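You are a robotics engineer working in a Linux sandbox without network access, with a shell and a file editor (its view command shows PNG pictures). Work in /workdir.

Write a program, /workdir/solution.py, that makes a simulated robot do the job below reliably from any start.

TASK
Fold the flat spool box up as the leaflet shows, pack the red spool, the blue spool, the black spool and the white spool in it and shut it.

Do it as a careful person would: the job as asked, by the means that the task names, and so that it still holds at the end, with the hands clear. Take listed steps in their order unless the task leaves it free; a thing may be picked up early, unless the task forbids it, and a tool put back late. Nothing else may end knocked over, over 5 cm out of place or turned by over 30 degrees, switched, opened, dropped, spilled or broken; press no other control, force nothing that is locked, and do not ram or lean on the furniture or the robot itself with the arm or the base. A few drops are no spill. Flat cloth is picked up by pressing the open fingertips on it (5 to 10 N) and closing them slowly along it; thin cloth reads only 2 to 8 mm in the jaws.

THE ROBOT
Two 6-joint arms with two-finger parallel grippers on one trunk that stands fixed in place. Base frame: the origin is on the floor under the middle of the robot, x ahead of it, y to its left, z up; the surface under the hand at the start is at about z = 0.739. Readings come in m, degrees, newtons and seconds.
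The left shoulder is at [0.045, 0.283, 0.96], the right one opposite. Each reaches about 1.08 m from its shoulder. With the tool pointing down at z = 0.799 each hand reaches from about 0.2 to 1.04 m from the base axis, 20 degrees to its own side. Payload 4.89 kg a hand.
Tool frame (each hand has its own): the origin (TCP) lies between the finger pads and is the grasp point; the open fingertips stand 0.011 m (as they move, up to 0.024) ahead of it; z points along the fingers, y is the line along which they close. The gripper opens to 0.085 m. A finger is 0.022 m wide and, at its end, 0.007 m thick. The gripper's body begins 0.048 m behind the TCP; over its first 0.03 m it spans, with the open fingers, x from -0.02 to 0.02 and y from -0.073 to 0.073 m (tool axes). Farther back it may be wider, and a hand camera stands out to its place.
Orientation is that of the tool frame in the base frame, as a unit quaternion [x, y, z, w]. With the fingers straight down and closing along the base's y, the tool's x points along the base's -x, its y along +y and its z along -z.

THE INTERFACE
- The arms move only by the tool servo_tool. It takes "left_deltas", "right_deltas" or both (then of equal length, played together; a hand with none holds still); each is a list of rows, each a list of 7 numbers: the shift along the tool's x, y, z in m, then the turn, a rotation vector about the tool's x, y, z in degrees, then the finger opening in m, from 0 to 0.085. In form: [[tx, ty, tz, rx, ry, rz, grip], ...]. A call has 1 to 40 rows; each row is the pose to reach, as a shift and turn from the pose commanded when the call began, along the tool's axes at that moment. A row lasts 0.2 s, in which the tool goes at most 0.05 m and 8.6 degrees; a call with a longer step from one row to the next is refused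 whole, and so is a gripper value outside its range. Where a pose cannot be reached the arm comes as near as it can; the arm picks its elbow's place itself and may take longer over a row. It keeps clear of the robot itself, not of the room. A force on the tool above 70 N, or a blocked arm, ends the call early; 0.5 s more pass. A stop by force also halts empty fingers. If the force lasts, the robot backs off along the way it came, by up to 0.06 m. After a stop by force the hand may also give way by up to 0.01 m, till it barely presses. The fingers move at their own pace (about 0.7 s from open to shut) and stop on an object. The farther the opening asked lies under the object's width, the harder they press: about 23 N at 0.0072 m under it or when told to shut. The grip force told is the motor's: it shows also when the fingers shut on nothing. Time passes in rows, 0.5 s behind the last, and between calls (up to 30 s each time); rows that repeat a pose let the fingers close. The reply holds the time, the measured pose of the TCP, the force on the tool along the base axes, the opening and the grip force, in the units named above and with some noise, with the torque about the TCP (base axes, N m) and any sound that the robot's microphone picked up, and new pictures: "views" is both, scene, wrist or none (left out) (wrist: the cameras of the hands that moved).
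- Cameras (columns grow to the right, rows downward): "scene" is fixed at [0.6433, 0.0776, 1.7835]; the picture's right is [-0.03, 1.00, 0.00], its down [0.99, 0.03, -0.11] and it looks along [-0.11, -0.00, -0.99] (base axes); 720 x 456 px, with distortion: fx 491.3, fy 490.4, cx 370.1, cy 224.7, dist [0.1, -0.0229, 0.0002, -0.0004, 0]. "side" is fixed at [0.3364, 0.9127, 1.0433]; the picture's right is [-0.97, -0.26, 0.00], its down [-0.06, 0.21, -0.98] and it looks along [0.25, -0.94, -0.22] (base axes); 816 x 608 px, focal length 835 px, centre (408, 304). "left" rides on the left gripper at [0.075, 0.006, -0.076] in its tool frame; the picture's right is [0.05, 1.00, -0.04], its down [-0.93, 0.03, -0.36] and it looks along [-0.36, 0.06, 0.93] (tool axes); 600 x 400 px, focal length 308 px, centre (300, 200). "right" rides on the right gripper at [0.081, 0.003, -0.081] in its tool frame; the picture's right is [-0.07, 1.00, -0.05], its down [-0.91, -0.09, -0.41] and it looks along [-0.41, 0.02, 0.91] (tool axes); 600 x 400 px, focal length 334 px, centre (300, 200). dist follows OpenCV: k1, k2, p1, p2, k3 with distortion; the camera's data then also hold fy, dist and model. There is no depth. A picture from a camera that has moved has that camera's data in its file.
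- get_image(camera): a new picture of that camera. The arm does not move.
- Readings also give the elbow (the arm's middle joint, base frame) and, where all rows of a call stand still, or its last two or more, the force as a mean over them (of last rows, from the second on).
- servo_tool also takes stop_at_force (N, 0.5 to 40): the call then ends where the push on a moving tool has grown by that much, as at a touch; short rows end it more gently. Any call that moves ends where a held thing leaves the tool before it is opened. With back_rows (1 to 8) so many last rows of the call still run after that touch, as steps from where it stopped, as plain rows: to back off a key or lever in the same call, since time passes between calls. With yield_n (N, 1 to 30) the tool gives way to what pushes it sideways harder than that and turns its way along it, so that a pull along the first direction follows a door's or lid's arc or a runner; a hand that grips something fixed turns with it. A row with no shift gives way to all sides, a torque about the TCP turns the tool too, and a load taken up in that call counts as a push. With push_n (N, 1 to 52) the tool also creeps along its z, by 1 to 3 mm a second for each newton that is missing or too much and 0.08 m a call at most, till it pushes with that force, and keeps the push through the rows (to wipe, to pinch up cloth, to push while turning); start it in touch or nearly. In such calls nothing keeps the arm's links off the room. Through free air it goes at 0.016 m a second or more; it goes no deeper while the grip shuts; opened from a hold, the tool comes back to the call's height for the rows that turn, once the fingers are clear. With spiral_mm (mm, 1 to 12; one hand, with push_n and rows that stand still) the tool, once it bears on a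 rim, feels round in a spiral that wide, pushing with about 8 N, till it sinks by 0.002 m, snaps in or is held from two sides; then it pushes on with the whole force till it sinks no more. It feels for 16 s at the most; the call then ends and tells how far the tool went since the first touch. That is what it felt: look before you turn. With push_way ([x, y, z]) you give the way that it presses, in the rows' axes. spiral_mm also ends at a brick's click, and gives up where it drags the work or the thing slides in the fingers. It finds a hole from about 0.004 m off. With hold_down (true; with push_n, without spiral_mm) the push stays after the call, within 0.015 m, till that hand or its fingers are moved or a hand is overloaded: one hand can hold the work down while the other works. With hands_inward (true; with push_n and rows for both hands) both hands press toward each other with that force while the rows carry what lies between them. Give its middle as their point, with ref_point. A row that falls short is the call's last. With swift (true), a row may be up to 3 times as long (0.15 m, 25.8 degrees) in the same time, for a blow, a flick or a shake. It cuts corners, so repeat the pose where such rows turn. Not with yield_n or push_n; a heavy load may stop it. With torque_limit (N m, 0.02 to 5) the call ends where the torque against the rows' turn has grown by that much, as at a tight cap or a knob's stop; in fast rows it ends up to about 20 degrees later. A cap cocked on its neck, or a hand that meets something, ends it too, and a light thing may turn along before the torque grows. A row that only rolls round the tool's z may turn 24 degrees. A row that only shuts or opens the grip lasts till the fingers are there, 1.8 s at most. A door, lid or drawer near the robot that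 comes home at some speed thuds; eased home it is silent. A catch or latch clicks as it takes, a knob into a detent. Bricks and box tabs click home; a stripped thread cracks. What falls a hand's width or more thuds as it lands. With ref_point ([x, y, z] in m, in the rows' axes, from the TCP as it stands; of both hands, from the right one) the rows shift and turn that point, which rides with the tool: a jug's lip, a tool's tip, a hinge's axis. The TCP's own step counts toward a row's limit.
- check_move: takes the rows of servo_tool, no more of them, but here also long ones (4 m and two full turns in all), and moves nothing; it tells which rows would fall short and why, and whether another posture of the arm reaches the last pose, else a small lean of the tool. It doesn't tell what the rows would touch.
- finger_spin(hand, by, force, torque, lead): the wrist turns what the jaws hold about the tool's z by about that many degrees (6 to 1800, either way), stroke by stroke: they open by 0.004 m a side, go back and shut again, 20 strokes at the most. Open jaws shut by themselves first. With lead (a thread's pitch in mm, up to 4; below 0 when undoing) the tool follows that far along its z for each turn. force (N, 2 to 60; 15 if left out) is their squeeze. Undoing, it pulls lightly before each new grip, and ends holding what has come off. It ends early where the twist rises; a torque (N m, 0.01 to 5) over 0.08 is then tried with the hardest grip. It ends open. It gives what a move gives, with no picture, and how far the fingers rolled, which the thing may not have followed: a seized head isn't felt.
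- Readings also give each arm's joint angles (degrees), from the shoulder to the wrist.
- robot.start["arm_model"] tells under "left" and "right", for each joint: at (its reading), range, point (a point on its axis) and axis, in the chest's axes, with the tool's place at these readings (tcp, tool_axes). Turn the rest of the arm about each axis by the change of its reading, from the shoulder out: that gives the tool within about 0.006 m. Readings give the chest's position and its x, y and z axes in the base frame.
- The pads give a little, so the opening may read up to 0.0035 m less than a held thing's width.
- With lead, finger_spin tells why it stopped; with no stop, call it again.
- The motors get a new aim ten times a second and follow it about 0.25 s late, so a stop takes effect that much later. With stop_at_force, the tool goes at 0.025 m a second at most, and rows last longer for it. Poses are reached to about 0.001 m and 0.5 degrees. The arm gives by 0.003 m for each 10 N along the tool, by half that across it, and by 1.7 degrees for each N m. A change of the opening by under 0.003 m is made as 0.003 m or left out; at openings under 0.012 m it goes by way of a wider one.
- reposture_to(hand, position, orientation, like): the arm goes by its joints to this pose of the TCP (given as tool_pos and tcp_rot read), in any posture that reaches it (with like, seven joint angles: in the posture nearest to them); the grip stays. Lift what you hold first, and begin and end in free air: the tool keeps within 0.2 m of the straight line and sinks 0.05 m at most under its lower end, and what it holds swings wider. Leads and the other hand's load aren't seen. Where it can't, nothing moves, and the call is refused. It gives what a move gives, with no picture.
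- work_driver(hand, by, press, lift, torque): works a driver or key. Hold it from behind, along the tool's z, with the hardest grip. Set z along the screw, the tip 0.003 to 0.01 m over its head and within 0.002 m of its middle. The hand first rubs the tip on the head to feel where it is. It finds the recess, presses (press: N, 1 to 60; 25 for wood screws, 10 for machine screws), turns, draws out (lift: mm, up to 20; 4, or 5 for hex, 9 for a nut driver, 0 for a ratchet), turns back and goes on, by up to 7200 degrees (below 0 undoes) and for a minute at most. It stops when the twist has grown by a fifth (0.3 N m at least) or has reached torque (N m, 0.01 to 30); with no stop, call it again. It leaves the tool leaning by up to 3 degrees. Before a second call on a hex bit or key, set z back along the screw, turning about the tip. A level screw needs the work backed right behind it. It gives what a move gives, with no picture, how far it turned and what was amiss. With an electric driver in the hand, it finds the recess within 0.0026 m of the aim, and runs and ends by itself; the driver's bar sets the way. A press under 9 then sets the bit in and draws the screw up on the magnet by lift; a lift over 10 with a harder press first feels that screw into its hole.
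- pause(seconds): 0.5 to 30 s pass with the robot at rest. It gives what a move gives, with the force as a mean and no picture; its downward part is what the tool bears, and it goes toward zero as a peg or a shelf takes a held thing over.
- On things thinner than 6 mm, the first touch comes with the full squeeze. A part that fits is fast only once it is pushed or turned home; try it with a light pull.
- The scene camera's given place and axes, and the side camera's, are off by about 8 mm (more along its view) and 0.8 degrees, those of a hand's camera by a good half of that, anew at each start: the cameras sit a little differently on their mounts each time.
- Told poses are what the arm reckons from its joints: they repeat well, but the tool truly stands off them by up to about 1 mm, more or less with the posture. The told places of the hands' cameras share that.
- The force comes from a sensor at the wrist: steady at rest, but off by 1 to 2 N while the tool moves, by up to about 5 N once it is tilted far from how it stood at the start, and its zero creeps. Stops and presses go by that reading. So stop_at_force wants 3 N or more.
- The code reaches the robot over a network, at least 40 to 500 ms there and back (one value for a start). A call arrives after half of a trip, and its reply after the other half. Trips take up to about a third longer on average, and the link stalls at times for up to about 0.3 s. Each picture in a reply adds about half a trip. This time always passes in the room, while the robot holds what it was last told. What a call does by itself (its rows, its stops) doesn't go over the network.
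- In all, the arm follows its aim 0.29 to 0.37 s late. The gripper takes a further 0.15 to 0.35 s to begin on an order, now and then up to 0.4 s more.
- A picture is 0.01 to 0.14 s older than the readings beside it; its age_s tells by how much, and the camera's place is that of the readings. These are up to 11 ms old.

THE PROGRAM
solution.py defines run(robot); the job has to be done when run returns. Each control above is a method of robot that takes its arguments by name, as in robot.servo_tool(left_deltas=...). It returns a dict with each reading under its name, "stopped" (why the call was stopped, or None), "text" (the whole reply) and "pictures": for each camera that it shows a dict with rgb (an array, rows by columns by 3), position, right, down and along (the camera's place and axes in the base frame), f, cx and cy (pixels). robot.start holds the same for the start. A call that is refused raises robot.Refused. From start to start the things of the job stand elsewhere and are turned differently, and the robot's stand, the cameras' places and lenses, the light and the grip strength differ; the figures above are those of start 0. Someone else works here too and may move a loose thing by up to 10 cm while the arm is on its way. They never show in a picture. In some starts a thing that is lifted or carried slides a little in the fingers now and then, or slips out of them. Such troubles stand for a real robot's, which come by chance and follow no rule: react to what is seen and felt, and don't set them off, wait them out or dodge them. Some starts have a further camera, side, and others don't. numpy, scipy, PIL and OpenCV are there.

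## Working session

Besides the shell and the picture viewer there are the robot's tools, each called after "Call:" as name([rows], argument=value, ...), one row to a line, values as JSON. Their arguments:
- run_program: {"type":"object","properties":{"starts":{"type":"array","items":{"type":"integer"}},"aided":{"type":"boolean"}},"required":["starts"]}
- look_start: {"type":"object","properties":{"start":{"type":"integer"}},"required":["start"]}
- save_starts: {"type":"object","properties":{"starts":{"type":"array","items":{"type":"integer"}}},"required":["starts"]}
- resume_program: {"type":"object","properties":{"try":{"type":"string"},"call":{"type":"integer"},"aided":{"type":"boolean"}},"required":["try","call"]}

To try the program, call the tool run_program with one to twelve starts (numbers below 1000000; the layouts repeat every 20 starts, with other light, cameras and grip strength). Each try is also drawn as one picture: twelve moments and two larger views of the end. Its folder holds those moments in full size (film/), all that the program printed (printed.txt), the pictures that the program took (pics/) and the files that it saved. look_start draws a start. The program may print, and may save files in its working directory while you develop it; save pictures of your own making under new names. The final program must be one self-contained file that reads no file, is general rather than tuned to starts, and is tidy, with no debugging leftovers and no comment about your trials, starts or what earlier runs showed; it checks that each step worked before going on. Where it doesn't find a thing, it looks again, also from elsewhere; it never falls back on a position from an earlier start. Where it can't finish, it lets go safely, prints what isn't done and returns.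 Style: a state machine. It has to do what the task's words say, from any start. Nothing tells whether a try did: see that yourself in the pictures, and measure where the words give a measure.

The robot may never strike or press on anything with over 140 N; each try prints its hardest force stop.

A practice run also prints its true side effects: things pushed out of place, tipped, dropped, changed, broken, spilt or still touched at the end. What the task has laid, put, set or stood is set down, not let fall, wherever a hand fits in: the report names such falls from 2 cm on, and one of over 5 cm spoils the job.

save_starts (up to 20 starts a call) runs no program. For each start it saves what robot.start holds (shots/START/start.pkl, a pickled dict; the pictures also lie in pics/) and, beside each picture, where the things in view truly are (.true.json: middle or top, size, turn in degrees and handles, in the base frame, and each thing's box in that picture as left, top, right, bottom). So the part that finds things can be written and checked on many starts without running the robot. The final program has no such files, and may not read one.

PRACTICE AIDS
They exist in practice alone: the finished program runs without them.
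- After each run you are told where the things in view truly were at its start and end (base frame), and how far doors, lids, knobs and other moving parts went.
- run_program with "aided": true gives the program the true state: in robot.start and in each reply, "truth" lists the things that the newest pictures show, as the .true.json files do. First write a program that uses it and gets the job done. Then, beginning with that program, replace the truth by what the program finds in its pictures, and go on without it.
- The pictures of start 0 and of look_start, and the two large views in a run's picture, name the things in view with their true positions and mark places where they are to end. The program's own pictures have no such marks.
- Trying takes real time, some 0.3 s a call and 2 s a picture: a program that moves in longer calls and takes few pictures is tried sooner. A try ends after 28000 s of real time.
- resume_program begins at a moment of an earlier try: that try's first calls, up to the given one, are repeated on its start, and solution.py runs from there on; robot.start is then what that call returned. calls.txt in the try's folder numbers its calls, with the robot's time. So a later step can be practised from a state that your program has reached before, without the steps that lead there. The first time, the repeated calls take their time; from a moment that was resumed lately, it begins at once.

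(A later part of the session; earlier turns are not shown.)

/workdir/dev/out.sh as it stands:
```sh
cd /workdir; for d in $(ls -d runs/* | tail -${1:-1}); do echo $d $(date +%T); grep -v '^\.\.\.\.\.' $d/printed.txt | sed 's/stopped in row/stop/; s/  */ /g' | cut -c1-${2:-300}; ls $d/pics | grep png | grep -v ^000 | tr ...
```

```bash
sh /workdir/dev/out.sh 1
```

```text
runs/011_start10 08:24:04
 pic side lfe=87 ls=68 rs=70 box 607.4,-76.8,4.3
88.7 r [ -0.7 -154.3 11.8] F[0.4 0.7 0.4] g40.1 rfe=86
90.2 r [ -1. -154.3 2.3] F[-0.5 0.6 2. ] g40.1 stop 1 
92.4 r [ -0.4 -147.5 1.5] F[ -0. -12.3 0.7] g42.4 
95.4 r [ -0.1 -132.6 35. ] F[-0.6 -7.7 3.9] g41.6 iw=15 wt=36 box 607.6,-76.0,4.2
97.8 r [ -0.7 -151.4 14.3] F[-0. 1.1 0. ] g40.1 iw=1 wt=15
99.2 r [ -0.4 -150.9 11.8] F[0.7 1.5 0.5] g40.1 
103.5 r [ 0.6 -76. 41.4] F[ 1.2 -2.8 2. ] g40.9 fw=78
105.5 r [ 0.3 -65.2 40. ] F[ 1.7 -4.1 2. ] g40.9 fw=95 lfe=104 rfe=105
107.9 r [ -0. -131.1 46.1] F[0.6 1.4 0.2] g40.1 fw=47 lfe=87 rfe=86
 pic side 
109.5 r [ -0.1 -135.5 91. ] F[0.9 1. 0. ] g40.1 
111.3 r [ -0.3 -186.4 42.8] F[-0.1 0. 0.7] g34.0 
114.1 r [ -0. -114.5 70.9] F[-1.1 -1.1 -0.1] g34.0 fw=83 iw=3 rfe=86 wt=19
116.1 r [ -0.1 -97.7 73.8] F[ 0.4 -1.4 0.4] g33.6 fw=92 iw=4 lfe=96 rfe=96 wt=20
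117.9 r [ 0.1 -86.7 68.7] F[ 0.9 -0.4 1.6] g33.6 fw=96 iw=7 lfe=106 rfe=106 wt=27
119.8 r [ -0.3 -78. 60.9] F[-0.8 -0.4 5. ] g34.0 fw=98 iw=11 lfe=114 rfe=115 rs=69 wt=36
121.4 r [ -0.1 -74.6 54.7] F[-0.6 0.9 8.1] g34.4 fw=99 iw=14 lfe=122 ls=69 rfe=122 wt=44
123.0 r [ 0. -71.4 49.2] F[-3.7 2.4 16.4] g35.2 iw=21 lfe=128 ls=72 rfe=129 rs=72 wt=47
124.4 r [ 0.1 -69.3 46.4] F[-6.5 7.3 25.3] g36.9 SHORT iw=29 lfe=130 rfe=130 wt=44
126.2 r [ 0.2 -71.7 44.2] F[-6.5 13. 43.5] g39.1 iw=44 ls=74 rs=74 wt=36
128.3 r [ -0.5 -79.2 20.8] F[ 0.9 -0.4 6.7] g40.5 fw=86 iw=46 lfe=103 ls=71 rfe=103 rs=71 wt=37
130.0 r [ -0.5 -77.7 15.2] F[-0.9 -0.3 4.7] g39.1 stop 3 fw=90 lfe=106 rfe=106 wt=34
 pic side iw=45
131.9 r [ -0.4 -77. 16.1] F[-2. -3.8 5.3] g37.6 fw=93 iw=42 lfe=109 ls=72 rfe=109 rs=72
133.5 r [ -0.3 -78.9 15.9] F[-1.4 -0.7 2.1] g36.5 fw=90 iw=45 lfe=105 rfe=105
135.2 r [ -0.3 -80.1 16.1] F[-2.8 1.2 3.7] g35.9 fw=87 iw=47 lfe=101 rfe=101
136.8 r [ -0.2 -81.5 16.1] F[-3. 1.6 3.4] g35.9 fw=85 iw=48 lfe=99 rfe=99
138.4 r [ -0.3 -82.9 16.4] F[-2.8 1.9 3.8] g35.9 fw=84 iw=50 lfe=97 rfe=97
140.0 r [ -0.2 -83.2 16.2] F[-5.5 0.8 12.3] g35.9 
141.6 r [ -0.1 -83.4 16.8] F[-1.6 1.2 7.7] g35.9 
142.8 r [ -0.4 -82.8 72.6] F[-0.3 0.8 -0.1] g34.4 stop 2 fw=63 iw=25 lfe=87 rfe=86 wt=23
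 pic side 
 pic right fw=62
048_side.png 049_side.png 062_side.png 079_side.png 089_side.png 090_right.png 68 143.3 s get_image
```

```bash
cd /workdir && cat dev/lib1.py dev/f1.py dev/e2.py && ls runs runs/011_start10 runs/011_start10/pics
```

```text
import numpy as np, cv2, pickle
from scipy.spatial.transform import Rotation as Rot
np.set_printoptions(precision=1,suppress=True,linewidth=160)
def unit(v):
    v=np.asarray(v,float); return v/np.linalg.norm(v)
def frame(z,x=None,y=None):
    z=unit(z)
    if x is not None:
        y=unit(np.cross(z,x)); x=np.cross(y,z)
    else:
        x=unit(np.cross(y,z)); y=np.cross(z,x)
    return np.column_stack([x,y,z])
def rot(axis,deg): return Rot.from_rotvec(unit(axis)*deg,degrees=True).as_matrix()
sin=lambda d:np.sin(np.radians(d))
cos=lambda d:np.cos(np.radians(d))
EX,EY,EZ=np.eye(3)
def tip_ahead(g):
    # mm the fingertips stand ahead of the TCP at opening g (mm)
    return 24-57*(1-np.sqrt(1-((g/2-6)/57)**2))
class Bot:
    """All in mm, box frame"""
    def __init__(s,robot):
        s.r=robot; s.last=robot.start; s.cmd={}; s.grip={}
        s.B=np.eye(3); s.o=np.zeros(3); s.T={}; s.quiet=False
        for h in('left','right'):
            s.cmd[h]=s.meas(h); s.grip[h]=min(85,1000*s.last[h+'_opening'])
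        s.upd()
    def upd(s):
        for t in s.last.get('truth') or []: s.T[t['name'].replace('flat spool box ','')]=t
    def truth_pose(s):
        T={t['name'].replace('flat spool box ',''):t for t in s.last.get('truth') or []}
        M={('flat spool box','centre'):0,('left side','pivot'):-81.5,('right side','pivot'):81.5,('front wall','pivot'):-86.6j,('back wall','pivot'):86.6j}
        flat=lambda n:abs(s.T.get(n,{'now':0})['now'])<2
        if flat('back wall'): M.update({('lid','pivot'):125.9j,('lid','centre'):207.2j,('lid flap','pivot'):288.4j,('left lid wing','pivot'):-77.3+207.2j,('right lid wing','pivot'):77.3+207.2j})
        if flat('front wall'): M.update({('wall top','pivot'):-125.6j,('inner wall','pivot'):-132.1j})
        K=[k for k in M if k[0] in T]
        A=np.array([M[k] for k in K]); B=np.array([T[k[0]][k[1]][:2] for k in K])@[1000,1000j]
        y=np.radians(T['flat spool box']['yaw'])
        a=np.angle(np.sum((B-B.mean())*np.conj(A-A.mean()))+57**2*np.exp(1j*y)); c=B.mean()-A.mean()*np.exp(1j*a)
        return c.real,c.imag,np.degrees(a)
    def truth_box(s,z=None):
        x,y,a=s.truth_pose()
        s.o=np.array([x,y,z or s.o[2] or s.T['flat spool box']['centre'][2]*1000-1.5]); s.B=rot(EZ,a)
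    def angles(s):
        T={t['name'].replace('flat spool box ',''):t for t in s.last.get('truth') or []}
        b=T.get('flat spool box')
        old=getattr(s,'old',{}); T={n:t for n,t in T.items() if 'now' in t and abs(t['now']-old.get(n,0))>.9}; s.old={**old,**{n:t['now'] for n,t in T.items()}}
        if b:
            bp=np.array([*s.truth_pose(),b['tilt']])
            if abs(bp-getattr(s,'bp',0)).max()<.5: b=None
            else: s.bp=bp
        return ' '.join(f"{''.join(w[0] for w in n.split()) if n!='lid' else n}={t['now']:.0f}" for n,t in sorted(T.items()))+(' box %.1f,%.1f,%.1f'%s.truth_pose()+(f" t{b['tilt']}" if b['tilt'] else '') if b else '')
    def meas(s,h):
        return np.array(s.last[h+'_tool_pos'])*1000,Rot.from_quat(s.last[h+'_tcp_rot']).as_matrix()
    def tip(s,h,cmd=False):
        p,R=s.cmd[h] if cmd else s.meas(h)
        return s.B.T@(p+R[:,2]*tip_ahead(s.grip[h])-s.o), s.B.T@R
    def force(s,h): return s.B.T@np.array(s.last[h+'_ft_force'])
    def path(s,P,v=30,w=8,hold=0,text=False,**kw):
        """P: hand -> list of (tip, R, g) in box frame"""
        hs=list(P); W={}
        for h in hs:
            p,R=s.cmd[h]; g=s.grip[h]; W[h]=[(p,R,g)]
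            for q in P[h]:
                t,Rn,gn=(list(q)+[None,None])[:3]
                R=R if Rn is None else s.B@Rn; g=g if gn is None else gn
                W[h].append((s.o+s.B@np.array(t,float)-R[:,2]*tip_ahead(g),R,g))
        rows={h:[] for h in hs}
        for i in range(1,len(W[hs[0]])):
            n=1
            for h in hs:
                a,b=W[h][i-1],W[h][i]
                n=max(n,np.linalg.norm(b[0]-a[0])/v,np.degrees(Rot.from_matrix(a[1].T@b[1]).magnitude())/w)
            n=int(np.ceil(n))
            for h in hs:
                a,b=W[h][i-1],W[h][i]; rv=Rot.from_matrix(a[1].T@b[1]).as_rotvec()
                rows[h]+=[(a[0]+(b[0]-a[0])*k/n,a[1]@Rot.from_rotvec(rv*k/n).as_matrix(),b[2]) for k in range(1,n+1)]
        for h in hs: rows[h]+=[rows[h][-1]]*hold
        N=len(rows[hs[0]])
        for k in range(0,N,40):
            A={}
            for h in hs:
                p0,R0=s.cmd[h]
                A[h+'_deltas']=[[*map(float,R0.T@(p-p0)/1000),*map(float,Rot.from_matrix(R0.T@R).as_rotvec(degrees=True)),g/1000] for p,R,g in rows[h][k:k+40]]
            k2=dict(kw)
            if k+40<N: k2.pop('views',None)
            if 'push_way' in k2: k2['push_way']=[float(a) for a in s.cmd[hs[0]][1].T@s.B@unit(k2['push_way'])]
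            s.last=s.r.servo_tool(**A,**k2); s.upd()
            short=False
            for h in hs:
                p,R,g=rows[h][k:k+40][-1]; s.grip[h]=g
                pm,Rm=s.meas(h); F=Rm.T@np.array(s.last[h+'_ft_force'])
                est=pm-Rm@(F*[.15,.15,.3])
                short|=np.linalg.norm(est-p)>5 and not s.last['stopped'] and 'push_n' not in kw
                s.cmd[h]=(est,Rm) if short else (est,R) if s.last['stopped'] or 'push_n' in kw else (p,R)
            if s.last['stopped'] or short: break
        if s.quiet and not short: return s.last
        print(f"{s.last['t']:.1f}",' | '.join(f"{h[0]} {s.tip(h)[0]} F{s.force(h)} g{s.last[h+'_opening']*1000:.1f}" for h in hs),(s.last['stopped'] or '')[:17],'SHORT' if short else '',s.angles())
        X=[l for l in s.last['text'].split('\n') if not l.startswith(('left_','right_','chest','t:','left joints','right joints','stopped in row'))]
        if X: print('   >>',X)
        return s.last
    def go(s,h,p,R=None,g=None,**kw): return s.path({h:[(p,R,g)]},**kw)
    def rel(s,h,d,**kw): return s.go(h,s.tip(h,True)[0]+d,**kw)
    def pic(s,c):
        r=s.r.get_image(camera=c); s.last={**s.last,**r}; s.upd(); print('  pic',c,s.angles()); return r['pictures'][c]
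def wall_pose(hinge,out,L,a,d,tilt,g,cam):
    """tip pose so that the outer pad bears on a wall at angle a; out = outward direction when flat"""
    out=np.array(out,float); hinge=np.array(hinge,float)
    u=out*cos(a)+EZ*sin(a); n=out*sin(a)-EZ*cos(a)
    up=out*sin(tilt)+EZ*cos(tilt); inn=-out*cos(tilt)+EZ*sin(tilt)
    e=hinge+u*L+n*1.5-d*(up if a<90-tilt else u)
    return e+inn*g/2,frame(-up,x=cam),g
def hold(b,h,p,R,F=35):
    b.go(h,[p[0],p[1],12],R,0)
    b.go(h,[p[0],p[1],-10],stop_at_force=4)
    b.rel(h,[0,0,0],hold=5,push_n=F,push_way=[0,0,-1],hold_down=True)
def lift_edge(b,h,hinge,out,L,cam,N,angles,tilt=7,g=36):
    out=np.array(out,float)
    p,R,g=wall_pose(hinge,out,L,0,0,tilt,g,cam); p=p+out*4
    z=max(b.tip(h)[0][2],60)
    b.path({h:[([*b.tip(h)[0][:2],z],),([p[0],p[1],z],R,g),(p+[0,0,10],)]})
    b.go(h,p-[0,0,8],stop_at_force=4)
    b.rel(h,[0,0,-.2],hold=6,push_n=N,push_way=-out)
    p=b.tip(h,True)[0]
    b.path({h:[(p-out*L*(1-cos(a))+EZ*L*sin(a),) for a in angles]})

def fold_side(b,h,sg,As,cam=-EY,y=-20):
    hinge=np.array([81.7*sg,y,1.5]); out=np.array([sg,0,0])
    lift_edge(b,h,hinge,out,39.3,cam,17,range(4,33,4),tilt=6,g=40)
    p=b.tip(h,True)[0]
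    b.path({h:[(p+out*3-EZ*7,),(p+out*6-EZ*12,),(p+out*14-EZ*12,)]},v=4); b.truth_box()
    def W(a,d=None): return wall_pose(hinge,out,39.3,a,np.interp(a,[40,70],[3,11]) if d is None else d,20,40,cam)
    p,R_,g=W(10); b.path({h:[(p+out*5+EZ*3,R_),(p+out*5,)]})
    b.path({h:[(W(a)[0]-out*3*(a<45),) for a in np.linspace(10,70,13)]},hold=2)
    a0=70
    for A in As:
        b.path({h:[W(a) for a in np.linspace(a0,A,10)]},hold=2)
        a0=.5*A-10
        b.path({h:[W(a) for a in np.linspace(A,a0,8)]},hold=2)
    b.rel(h,[0,0,50])
def fold_ear(b,h,sg,sy,s,G=14):
    us=np.array([sg*cos(s),0,sin(s)]); ni=np.array([-sg*sin(s),0,cos(s)])
    H=np.array([sg*81.7,sy*83.25,1.5])+us*21
    R=frame(-us,x=sy*EY); g=27
    P=lambda p,q,g=g,up=0:(H+sy*EY*p+ni*(q-g/2)+us*up,R,g)
    b.path({h:[P(32,-22,up=40),P(32,-22)]})
    b.path({h:[P(32,-5),P(28,8),P(20,17),P(12,20),P(-5,20),P(-19,20)]},v=6,hold=1)
    b.path({h:[P(-19,G-1.5,G)]},hold=4)
    b.path({h:[P(-19,20),P(-19,20),P(20,20),P(24,20),P(24,20,up=40)]},v=10)
def raise_front(b,h):
    hinge=np.array([0,-86.65,1.5]); out=-EY; cam=-EX; L=83
    lift_edge(b,h,hinge-EY*37,out,46,cam,14,np.arange(4,45,4),tilt=6,g=40)
    p=b.tip(h,True)[0]
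    b.path({h:[(p+out*7-EZ*10,),(p+out*14-EZ*20,),(p+out*22-EZ*20,)]},v=5); b.truth_box()
    def W(a,d=None): return wall_pose(hinge,out,L,a,np.interp(a,[30,70],[6,20]) if d is None else d,20,40,cam)
    p,R_,g=W(7); b.path({h:[(p+out*5+EZ*3,R_),(p+out*5,)]})
    b.path({h:[(W(a)[0]-out*min(6,a/2.5),) for a in np.linspace(7,70,13)]+[W(72,35),W(76,50)]},hold=2)
    b.path({h:[W(a,52) for a in (80,85,90,95)]},hold=2)
    b.path({h:[W(a,d) for a,d in ((85,50),(75,45),(65,25),(55,15),(45,10),(35,10))]},hold=2)
def roll(b,h):
    g=34; R=frame(-EZ,x=-EX)
    # y,z of the inner finger's pad edge
    P=lambda y,z,g=g:([0,y-g/2,z],R,g)
    b.rel(h,[0,-5,45]); b.path({h:[P(-172,90),P(-172,42)]})
    b.path({h:[P(-86.65-83*cos(a)-13,1.5+83*sin(a)-14) for a in np.linspace(42,90,9)]},hold=1)
    for f in (20,40,60,75,90):
        # f: turn of the inner wall from upright
        t=min(f,90); c=np.array([-86.65+6.7*sin(t),40.35+6.7*cos(t)])
        k=c+28*np.array([sin(f),cos(f)])+1.5*np.array([-cos(f),sin(f)])
        b.path({h:[P(k[0]-7,k[1])]},v=4,hold=1)
    y=k[0]-7
    for z in (35,28,21,14): b.path({h:[P(y,z)]},v=4,hold=1)
    b.pic('side')
    for g in (26,20,15,12,6): b.path({h:[P(-88.2+max(g,9.7)/2+g/2,14,g)]},hold=3,text=True)
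    b.path({h:[P(-88.2+4.85+3,10,6)]},hold=3,text=True)
    b.path({h:[P(-88.2+4.85+15,12,30)]},hold=3,text=True)
    b.rel(h,[0,0,60])
def run(robot):
    b=Bot(robot); b.pic('side'); b.truth_box(743.7)
    raise_front(b,'right')
    b.pic('side')
    roll(b,'right')
    b.pic('side');b.pic('right')
    print('.'*3000)
runs:
002_start0
003_start0
004_start0
005_start0
006_start0
007_start0
008_start0
009_start0
009_start10
010_start10
011_start10

runs/011_start10:
calls.txt
film
film.png
pics
printed.txt
solution.py

runs/011_start10/pics:
048_side.json
048_side.png
049_side.json
049_side.png
062_side.json
062_side.png
079_side.json
079_side.png
089_side.json
089_side.png
090_right.json
090_right.png
```

```bash
cd /workdir && cat runs/011_start10/printed.txt | cut -c1-200 | head -70; cat dev/mont.py dev/crop.py; python dev/mont.py dev/m0.png 2 0.9 runs/011_start10/pics/062_side.png runs/011_start10/pics/079_side.png runs/011_start10/pics/089_side.png runs/011_start10/pics/090_right.png; cat runs/010_start10/solution.py | tail -22
```

```text
  pic side lfe=87 ls=68 rs=70 box 607.4,-76.8,4.3
88.7 r [  -0.7 -154.3   11.8] F[0.4 0.7 0.4] g40.1   rfe=86
90.2 r [  -1.  -154.3    2.3] F[-0.5  0.6  2. ] g40.1 stopped in row 1   
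92.4 r [  -0.4 -147.5    1.5] F[ -0.  -12.3   0.7] g42.4   
95.4 r [  -0.1 -132.6   35. ] F[-0.6 -7.7  3.9] g41.6   iw=15 wt=36 box 607.6,-76.0,4.2
97.8 r [  -0.7 -151.4   14.3] F[-0.   1.1  0. ] g40.1   iw=1 wt=15
99.2 r [  -0.4 -150.9   11.8] F[0.7 1.5 0.5] g40.1   
103.5 r [  0.6 -76.   41.4] F[ 1.2 -2.8  2. ] g40.9   fw=78
105.5 r [  0.3 -65.2  40. ] F[ 1.7 -4.1  2. ] g40.9   fw=95 lfe=104 rfe=105
107.9 r [  -0.  -131.1   46.1] F[0.6 1.4 0.2] g40.1   fw=47 lfe=87 rfe=86
  pic side 
109.5 r [  -0.1 -135.5   91. ] F[0.9 1.  0. ] g40.1   
111.3 r [  -0.3 -186.4   42.8] F[-0.1  0.   0.7] g34.0   
114.1 r [  -0.  -114.5   70.9] F[-1.1 -1.1 -0.1] g34.0   fw=83 iw=3 rfe=86 wt=19
116.1 r [ -0.1 -97.7  73.8] F[ 0.4 -1.4  0.4] g33.6   fw=92 iw=4 lfe=96 rfe=96 wt=20
117.9 r [  0.1 -86.7  68.7] F[ 0.9 -0.4  1.6] g33.6   fw=96 iw=7 lfe=106 rfe=106 wt=27
119.8 r [ -0.3 -78.   60.9] F[-0.8 -0.4  5. ] g34.0   fw=98 iw=11 lfe=114 rfe=115 rs=69 wt=36
121.4 r [ -0.1 -74.6  54.7] F[-0.6  0.9  8.1] g34.4   fw=99 iw=14 lfe=122 ls=69 rfe=122 wt=44
123.0 r [  0.  -71.4  49.2] F[-3.7  2.4 16.4] g35.2   iw=21 lfe=128 ls=72 rfe=129 rs=72 wt=47
124.4 r [  0.1 -69.3  46.4] F[-6.5  7.3 25.3] g36.9  SHORT iw=29 lfe=130 rfe=130 wt=44
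126.2 r [  0.2 -71.7  44.2] F[-6.5 13.  43.5] g39.1   iw=44 ls=74 rs=74 wt=36
128.3 r [ -0.5 -79.2  20.8] F[ 0.9 -0.4  6.7] g40.5   fw=86 iw=46 lfe=103 ls=71 rfe=103 rs=71 wt=37
130.0 r [ -0.5 -77.7  15.2] F[-0.9 -0.3  4.7] g39.1 stopped in row 3   fw=90 lfe=106 rfe=106 wt=34
  pic side iw=45
131.9 r [ -0.4 -77.   16.1] F[-2.  -3.8  5.3] g37.6   fw=93 iw=42 lfe=109 ls=72 rfe=109 rs=72
133.5 r [ -0.3 -78.9  15.9] F[-1.4 -0.7  2.1] g36.5   fw=90 iw=45 lfe=105 rfe=105
135.2 r [ -0.3 -80.1  16.1] F[-2.8  1.2  3.7] g35.9   fw=87 iw=47 lfe=101 rfe=101
136.8 r [ -0.2 -81.5  16.1] F[-3.   1.6  3.4] g35.9   fw=85 iw=48 lfe=99 rfe=99
138.4 r [ -0.3 -82.9  16.4] F[-2.8  1.9  3.8] g35.9   fw=84 iw=50 lfe=97 rfe=97
140.0 r [ -0.2 -83.2  16.2] F[-5.5  0.8 12.3] g35.9   
141.6 r [ -0.1 -83.4  16.8] F[-1.6  1.2  7.7] g35.9   
142.8 r [ -0.4 -82.8  72.6] F[-0.3  0.8 -0.1] g34.4 stopped in row 2   fw=63 iw=25 lfe=87 rfe=86 wt=23
  pic side 
  pic right fw=62
........................................................................................................................................................................................................
import sys
from PIL import Image
out=sys.argv[1]; cols=int(sys.argv[2]); sc=float(sys.argv[3]); fs=sys.argv[4:]
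ims=[Image.open(f).convert('RGB') for f in fs]
w=int(max(i.width for i in ims)*sc); h=int(max(i.height for i in ims)*sc)
W=Image.new('RGB',(w*cols,h*((len(ims)+cols-1)//cols)))
for k,i in enumerate(ims): W.paste(i.resize((int(i.width*sc),int(i.height*sc)),Image.LANCZOS),((k%cols)*w,(k//cols)*h))
W.save(out)
import sys
from PIL import Image
x0,y0,x1,y1,sc=map(float,sys.argv[1:6]); fs=sys.argv[6:]
ims=[Image.open(f).convert('RGB').crop((x0,y0,x1,y1)) for f in fs]
w,h=int((x1-x0)*sc),int((y1-y0)*sc); cols=max(1,min(len(ims),1900//w))
W=Image.new('RGB',(w*cols,h*((len(ims)+cols-1)//cols)))
for k,i in enumerate(ims): W.paste(i.resize((w,h),Image.LANCZOS).point(lambda v:int(255*(v/255)**.7)),((k%cols)*w,(k//cols)*h))
W.save('/workdir/dev/m0.png')
    b.path({h:[P(-88.2+4.85+3,10,6)]},hold=3,text=True)
    b.path({h:[P(-88.2+4.85+15,12,30)]},hold=3,text=True)
    b.rel(h,[0,0,60])
def run(robot):
    b=Bot(robot); b.truth_box(); b.quiet=True
    L=frame([0,-sin(25),-cos(25)],x=[-1,0,0])
    R=frame([0,0,-1],x=[0,-1,0])
    b.path({'left':[([0,200,150],L,0),([0,200,150],L,0)],'right':[([-50,-200,150],frame([0,0,-1],x=[-1,0,0]),85),([-100,-130,100],R,40)]},views='scene')
    hold(b,'left',[0,55],L)
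    fold_side(b,'right',-1,(150,))
    fold_side(b,'right',1,(150,))
    b.go('right',[0,-160,120],R,views='both')
    b.quiet=False
    b.truth_box()
    fold_ear(b,'right',1,-1,75)
    fold_ear(b,'right',-1,-1,75)
    b.pic('side')
    raise_front(b,'right')
    b.pic('side')
    roll(b,'right')
    b.pic('side');b.pic('right')
    print('.'*3000)
```

View /workdir/dev/m0.png

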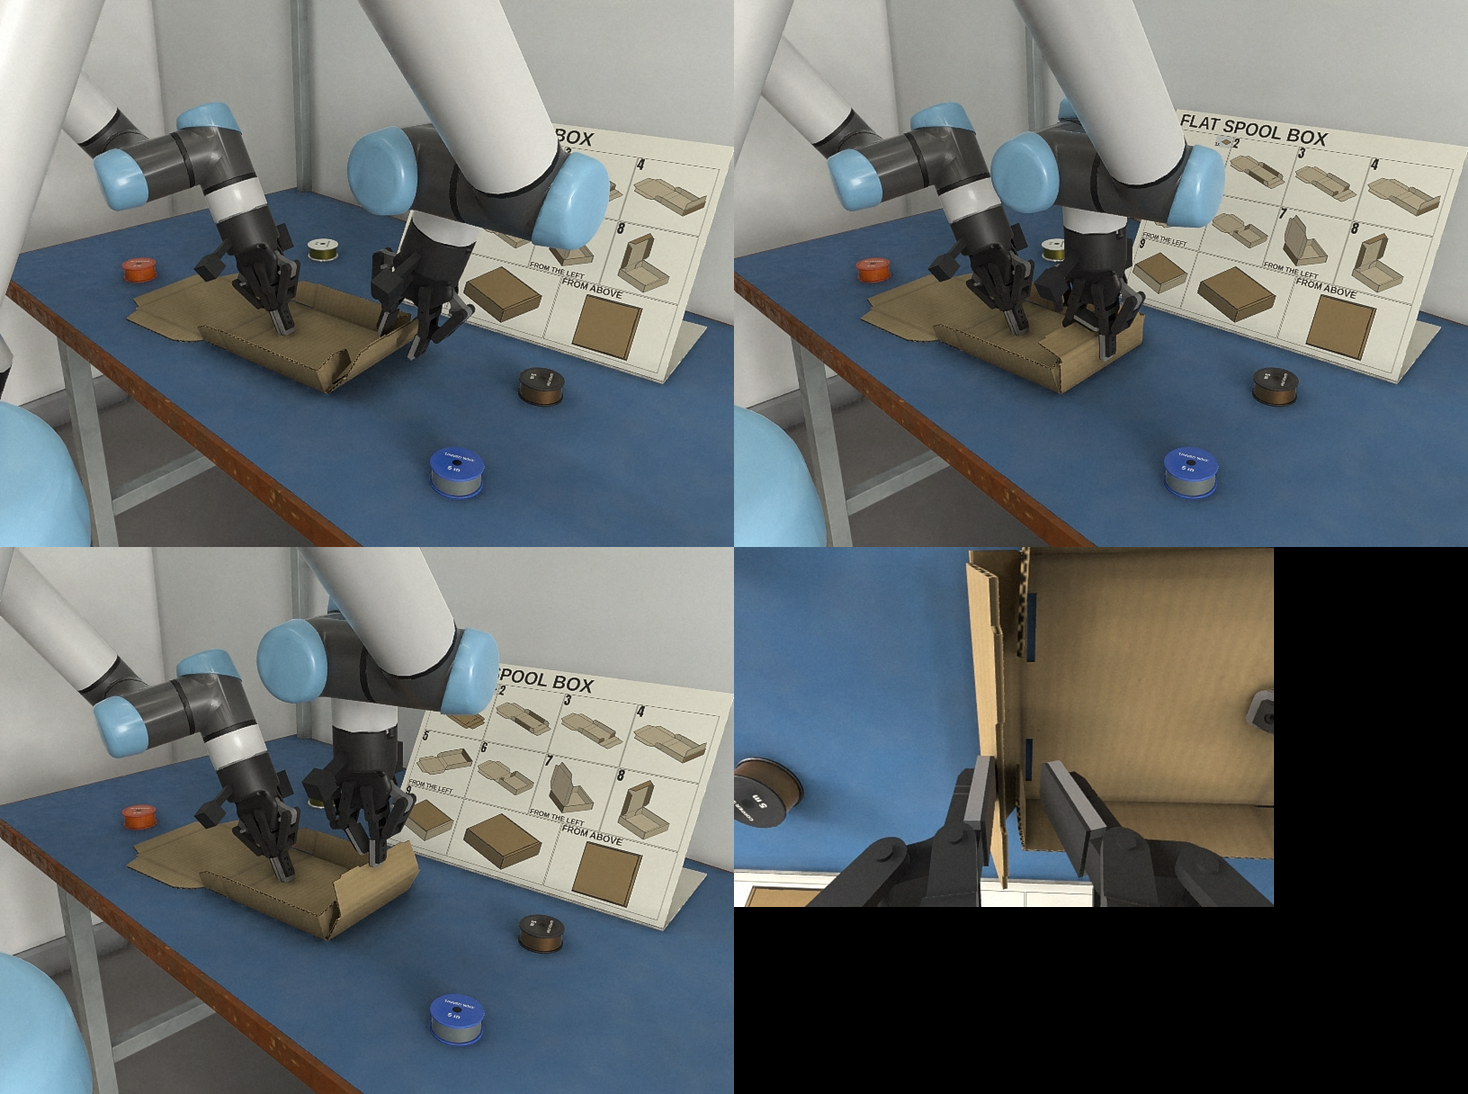

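```bash
cd /workdir && grep -l "=160\|=159\|=161" runs/*/printed.txt; for f in runs/008_start0 ; do cut -c1-170 $f/printed.txt | head -60; tail -32 $f/solution.py; done
```

```text
runs/009_start0/printed.txt
runs/009_start10/printed.txt
runs/010_start10/printed.txt
4.9 l [ -0.1 200.8 149.8] F[-0.5 -0.8 -0.4] g0.0 | r [-0.1  0.1 15. ] F[-0.1 -0.2 -0.2] g85.3    box 633.0,8.4,-13.2
6.6 r [ 0.  -0.2  2.9] F[0.6 0.9 1.5] g85.3 stopped in row 1    box 633.0,8.4,-13.2
8.4 r [ 0.  -0.2  2.7] F[-1.2 -1.2  8.9] g85.6    box 633.0,8.4,-13.2
10.5 r [-12.8   0.1   2.1] F[ 4.8 -0.1  6.7] g86.4    box 633.0,8.4,-13.2
12.8 r [-14.1   0.    2. ] F[1.1 0.1 7.2] g86.1    box 633.0,8.4,-13.2
13.9 r [-15.   -0.7  28.7] F[ 0.   0.3 -0.4] g85.3    box 633.0,8.4,-13.2
15.6 r [-101.1  -30.1   58.5] F[0.5 0.4 0.4] g85.3    box 633.0,8.5,-13.2
  pic side  box 633.0,8.5,-13.2
18.4 l [ 1.4 55.8 11.6] F[-0.2 -0.7  0.3] g0.0    box 633.0,8.4,-13.2
19.9 l [ 1.2 55.8  4. ] F[ 0.2 -1.3  1.5] g0.0 stopped in row 1    box 633.0,8.4,-13.2
22.0 l [ 1.3 55.9  2.5] F[-9.7 -1.  34.8] g0.0    box 632.9,8.4,-13.2
23.8 r [-108.5  -19.7   11.3] F[0.4 0.4 0.9] g35.9    box 633.1,8.5,-13.3
25.4 r [-108.4  -19.7    2.7] F[-0.7  0.3  1.2] g35.9 stopped in row 1    box 633.2,8.4,-13.3
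27.8 r [-99.1 -19.9   2.3] F[-14.5  -1.7   2.3] g39.2    box 634.0,8.3,-13.2
31.3 r [-79.6 -19.9  33.5] F[-0.2  0.3  0.1] g35.9   ls=14 box 635.5,7.9,-12.9
33.3 r [-91.5 -19.3  33.3] F[ 0.   0.4 -0.1] g35.9   ls=14 box 635.6,8.0,-12.8
34.8 r [-103.7  -19.1   13.9] F[0.1 0.7 0.7] g35.9   ls=14 box 635.7,8.0,-12.9
38.1 r [-88.1 -19.3  31.4] F[-17.6  -0.7   8.8] g40.0   ls=44 box 636.7,7.7,-12.7
40.4 r [-98.8 -19.4  14.3] F[-7.6 -0.8  4.3] g38.1   ls=14 box 636.9,7.7,-12.5
43.7 r [-77.8 -19.3  39.4] F[-15.4  -2.8  17.2] g39.7   ls=63 box 637.5,7.6,-12.6
46.0 r [-98.3 -19.2  15.4] F[-5.3 -1.8  4.8] g37.5   ls=15 box 637.6,7.7,-12.6
49.4 r [-67.3 -19.2  35.1] F[-5.2  0.3  3.1] g37.3   ls=81 box 637.7,7.7,-12.7
51.7 r [-95.9 -19.5  13.8] F[0.5 0.2 1. ] g35.9   ls=41 box 637.7,7.7,-12.7
55.1 r [-61.7 -19.3  35.6] F[-5.5 -0.1  3.6] g37.3   ls=91 box 637.7,7.7,-12.7
57.4 r [-95.5 -19.2  13.8] F[ 0.  -0.1  0.7] g35.9   ls=46 box 637.7,7.7,-12.7
60.7 r [-56.7 -19.2  35. ] F[-5.   0.6  3.2] g37.3   ls=100 box 637.7,7.7,-12.7
63.0 r [-95.9 -19.8  14. ] F[0.3 0.4 1.5] g35.9   ls=52 box 637.7,7.7,-12.7
66.3 r [-51.6 -19.4  33.3] F[-4.4 -1.2  4.3] g37.3   ls=111 box 637.7,7.7,-12.7
68.7 r [-95.2 -19.1  13.7] F[0.1 0.4 0.4] g35.9   ls=58 box 637.7,7.7,-12.7
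ls=58 box 637.6,7.7,-12.6
100.8 r [-95.5 -19.5  63.9] F[-0.1  0.4  1. ] g35.9   ls=58 box 637.6,7.7,-12.6
103.9 r [108.1 -18.6  12.5] F[-0.6  0.5  0.3] g35.9   ls=58 box 637.6,7.7,-12.6
105.5 r [107.5 -18.8   2.5] F[-0.4  0.3  0.3] g35.9 stopped in row 1   ls=58 box 637.6,7.7,-12.6
108.5 r [100.8 -19.6   3.5] F[14.   0.3  0.6] g39.7   ls=58 rs=2 box 636.7,8.1,-12.9
112.0 r [ 69.5 -18.9  33.6] F[0.3 0.3 0. ] g36.5   ls=58 rs=10 box 635.9,8.3,-13.1
113.1 r [ 81.4 -19.1  32.9] F[-0.  -0.3  0.1] g36.5   ls=58 rs=10 box 635.9,8.3,-13.1
114.6 r [104.4 -19.8  13.8] F[0.1 0.  0.1] g36.5   ls=58 rs=10 box 635.8,8.4,-13.1
118.0 r [ 54.9 -20.5  33.1] F[0.1 0.  0.1] g36.5   ls=58 rs=10 box 636.0,8.3,-13.1
120.3 r [ 96.7 -19.9  13.9] F[-1.2 -0.2  1.6] g36.5   ls=58 rs=7 box 636.0,8.3,-13.1
ls=58 rs=7 box 636.1,8.1,-13.1
152.3 r [ 96.4 -20.3  63.6] F[ 0.3  0.2 -0.4] g36.5   ls=58 rs=8 box 636.1,8.2,-13.1
  pic side ls=58 rs=8 box 636.1,8.2,-13.1
  pic right ls=58 rs=8 box 636.1,8.2,-13.1
..........................................................................................................................................................................
    p,R,g=wall_pose(hinge,out,L,0,0,tilt,g,cam); p=p+out*4
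    z=max(b.tip(h)[0][2],60)
    b.path({h:[([*b.tip(h)[0][:2],z],),([p[0],p[1],z],R,g),(p+[0,0,10],)]})
    b.go(h,p-[0,0,8],stop_at_force=4)
    b.rel(h,[0,0,-.2],hold=6,push_n=N,push_way=-out)
    p=b.tip(h,True)[0]
    b.path({h:[(p-out*L*(1-cos(a))+EZ*L*sin(a),) for a in angles]},push_n=N,push_way=-out)
def run(robot):
    b=Bot(robot); b.truth_box()
    L=frame([0,-sin(25),-cos(25)],x=[-1,0,0])
    R=frame([0,0,-1],x=[0,-1,0])
    b.path({'left':[([0,200,150],L,0),([0,200,150],L,0)],'right':[([-50,-200,150],frame([0,0,-1],x=[-1,0,0]),85),([0,0,15],R,85)]})
    b.go('right',[0,0,-10],stop_at_force=4)
    b.rel('right',[0,0,0],hold=3,push_n=8)
    b.rel('right',[-15,0,0],v=3,push_n=8)
    b.rel('right',[0,0,0],R=rot(EZ,13)@R,w=2,push_n=8)
    b.rel('right',[0,0,30]); b.truth_box()
    b.go('right',[-100,-30,60],R); b.pic('side')
    hold(b,'left',[0,55],L)
    for sg,As in ((-1,(60,75,90,100,110,120)),(1,(112,))):
        hinge=[81.5*sg,-20,1.5]; out=[sg,0,0]
        lift_edge(b,'right',hinge,out,39.5,-EY,16,range(4,53,4))
        b.rel('right',[sg*12,0,0]); b.truth_box()
        W=lambda a,d=11:wall_pose(hinge,out,39.5,a,d,15,36,-EY)
        p,R_,g=W(30); b.path({'right':[(p+[sg*8,0,15],R_),(p+[sg*8,0,0],)]})
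        for A in As:
            b.path({'right':[W(a) for a in np.linspace(30,A,10)]},hold=2)
            b.path({'right':[W(a) for a in np.linspace(A,30,5)]},hold=2)
        b.last=robot.pause(seconds=30);print(b.angles())
        b.rel('right',[0,0,50])
    b.pic('side');b.pic('right')
    print('.'*3000)
```

```bash
cd /workdir && cut -c1-130 runs/009_start0/printed.txt | grep -v '^\.\.\.' | awk 'NR>10' | head -50; tail -12 runs/009_start0/solution.py
```

```text
29.7 r [-72.4 -19.7  35.5] F[-6.8 -0.1  2. ] g42.1   ls=70 box 637.1,7.7,-12.8
33.0 r [-52.6 -19.6  36.9] F[-4.8  0.3  1. ] g41.6   ls=107 box 637.3,7.7,-12.7
35.9 r [-86.5 -20.4  31.9] F[0.3 0.5 0.8] g40.5   ls=55 box 637.3,7.7,-12.7
39.2 r [-43.4 -20.3  32.2] F[-5.2  0.3  2. ] g41.6   ls=127 box 637.3,7.7,-12.7
42.1 r [-80.8 -20.4  34. ] F[0.4 0.1 0.8] g40.5   ls=66 box 637.4,7.7,-12.8
45.4 r [-39.3 -19.8  28.8] F[-7.6  0.7  5.2] g42.1   lbe=-4 lfe=-4 ls=137 box 637.4,7.7,-12.8
48.3 r [-75.4 -20.6  34.6] F[0.4 0.7 0.9] g40.5   lbe=-1 lfe=-1 ls=74 box 637.4,7.7,-12.8
51.6 r [-36.1 -19.6  26.5] F[-11.    0.4  13.5] g42.9   lbe=-20 lfe=-20 ls=144 box 637.5,7.7,-12.8
54.6 r [-70.2 -20.1  35.2] F[0.5 0.5 1.1] g40.5   lbe=-8 lfe=-8 ls=80 box 637.5,7.7,-12.8
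58.0 r [-34.7 -19.7  23.8] F[-11.   -1.6  19.1] g42.9   lbe=-36 lfe=-36 ls=149 box 637.7,7.7,-12.8
60.9 r [-67.8 -20.1  36. ] F[ 0.7 -0.   1. ] g40.5   lbe=-25 lfe=-25 ls=85 box 637.8,7.7,-12.9
65.0 r [-33.4 -20.1  18.7] F[-10.   -2.7  16.1] g42.9   lbe=-76 lfe=-76 ls=160 box 637.9,7.7,-12.8
67.9 r [-66.  -20.3  37.1] F[0.1 0.5 0.9] g40.5   lbe=-38 lfe=-38 ls=91 box 637.9,7.7,-12.8
69.2 r [-66.3 -20.5  86.3] F[0.5 0.8 0.3] g40.5   lbe=-38 lfe=-38 ls=91 box 637.9,7.7,-12.9
72.3 r [108.5 -20.3  13.7] F[-0.1 -0.1  0.5] g40.5   lbe=-38 ls=91 box 637.9,7.7,-12.9
74.0 r [109.2 -20.2   2.6] F[-0.3  0.4  1.8] g40.5 stopped in row 1   lbe=-38 ls=91 box 637.9,7.7,-12.9
77.0 r [ 98.1 -21.4   3.6] F[14.1 -0.6  0.5] g43.5   lbe=-38 ls=91 rs=2 box 637.0,7.9,-13.1
79.5 r [ 90.6 -21.5  23.9] F[11.3 -1.3 -0.3] g43.2   lbe=-38 ls=91 rs=34 box 636.3,8.0,-13.3
81.8 r [100.1 -20.5  10.8] F[-0.5  0.4 -0.1] g40.5   lbe=-38 ls=91 rs=12 box 636.2,8.0,-13.3
83.4 r [102.2 -18.9   9.8] F[-0.3 -0.1  0. ] g40.5   lbe=-38 ls=91 rs=12 box 636.1,8.1,-13.4
87.3 r [ 72.9 -19.5  33.5] F[ 5.8  0.1 -0.4] g42.1   lbe=-38 ls=91 rs=69 box 636.2,8.0,-13.3
90.6 r [ 39.5 -19.6  23.7] F[10.3 -1.7 15.6] g43.2   lbe=-38 ls=91 rbe=-20 rfe=-20 rs=144 box 636.1,8.0,-13.3
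93.5 r [ 69.4 -18.9  33.3] F[-0.8  0.1  0.3] g40.5   lbe=-38 ls=91 rbe=-9 rfe=-9 rs=76 box 636.1,8.0,-13.3
94.9 r [ 69.2 -19.5  83.2] F[-0.5 -0.1 -0.1] g40.5   lbe=-38 ls=91 rbe=-9 rfe=-9 rs=76 box 636.0,8.1,-13.4
  pic side lbe=-38 ls=91 rbe=-9 rfe=-9 rs=76 box 636.0,8.1,-13.4
  pic right lbe=-38 ls=91 rbe=-9 rfe=-9 rs=76 box 636.0,8.1,-13.4
        b.path({h:[W(a) for a in np.linspace(A,a0,8)]},hold=2)
    b.rel(h,[0,0,50])
def run(robot):
    b=Bot(robot); b.truth_box()
    L=frame([0,-sin(25),-cos(25)],x=[-1,0,0])
    R=frame([0,0,-1],x=[0,-1,0])
    b.path({'left':[([0,200,150],L,0),([0,200,150],L,0)],'right':[([-50,-200,150],frame([0,0,-1],x=[-1,0,0]),85),([-100,-130,100],R,40)]},views='scene')
    hold(b,'left',[0,55],L)
    fold_side(b,'right',-1,(110,130,145,160,170,178))
    fold_side(b,'right',1,(165,))
    b.pic('side');b.pic('right')
    print('.'*3000)
```

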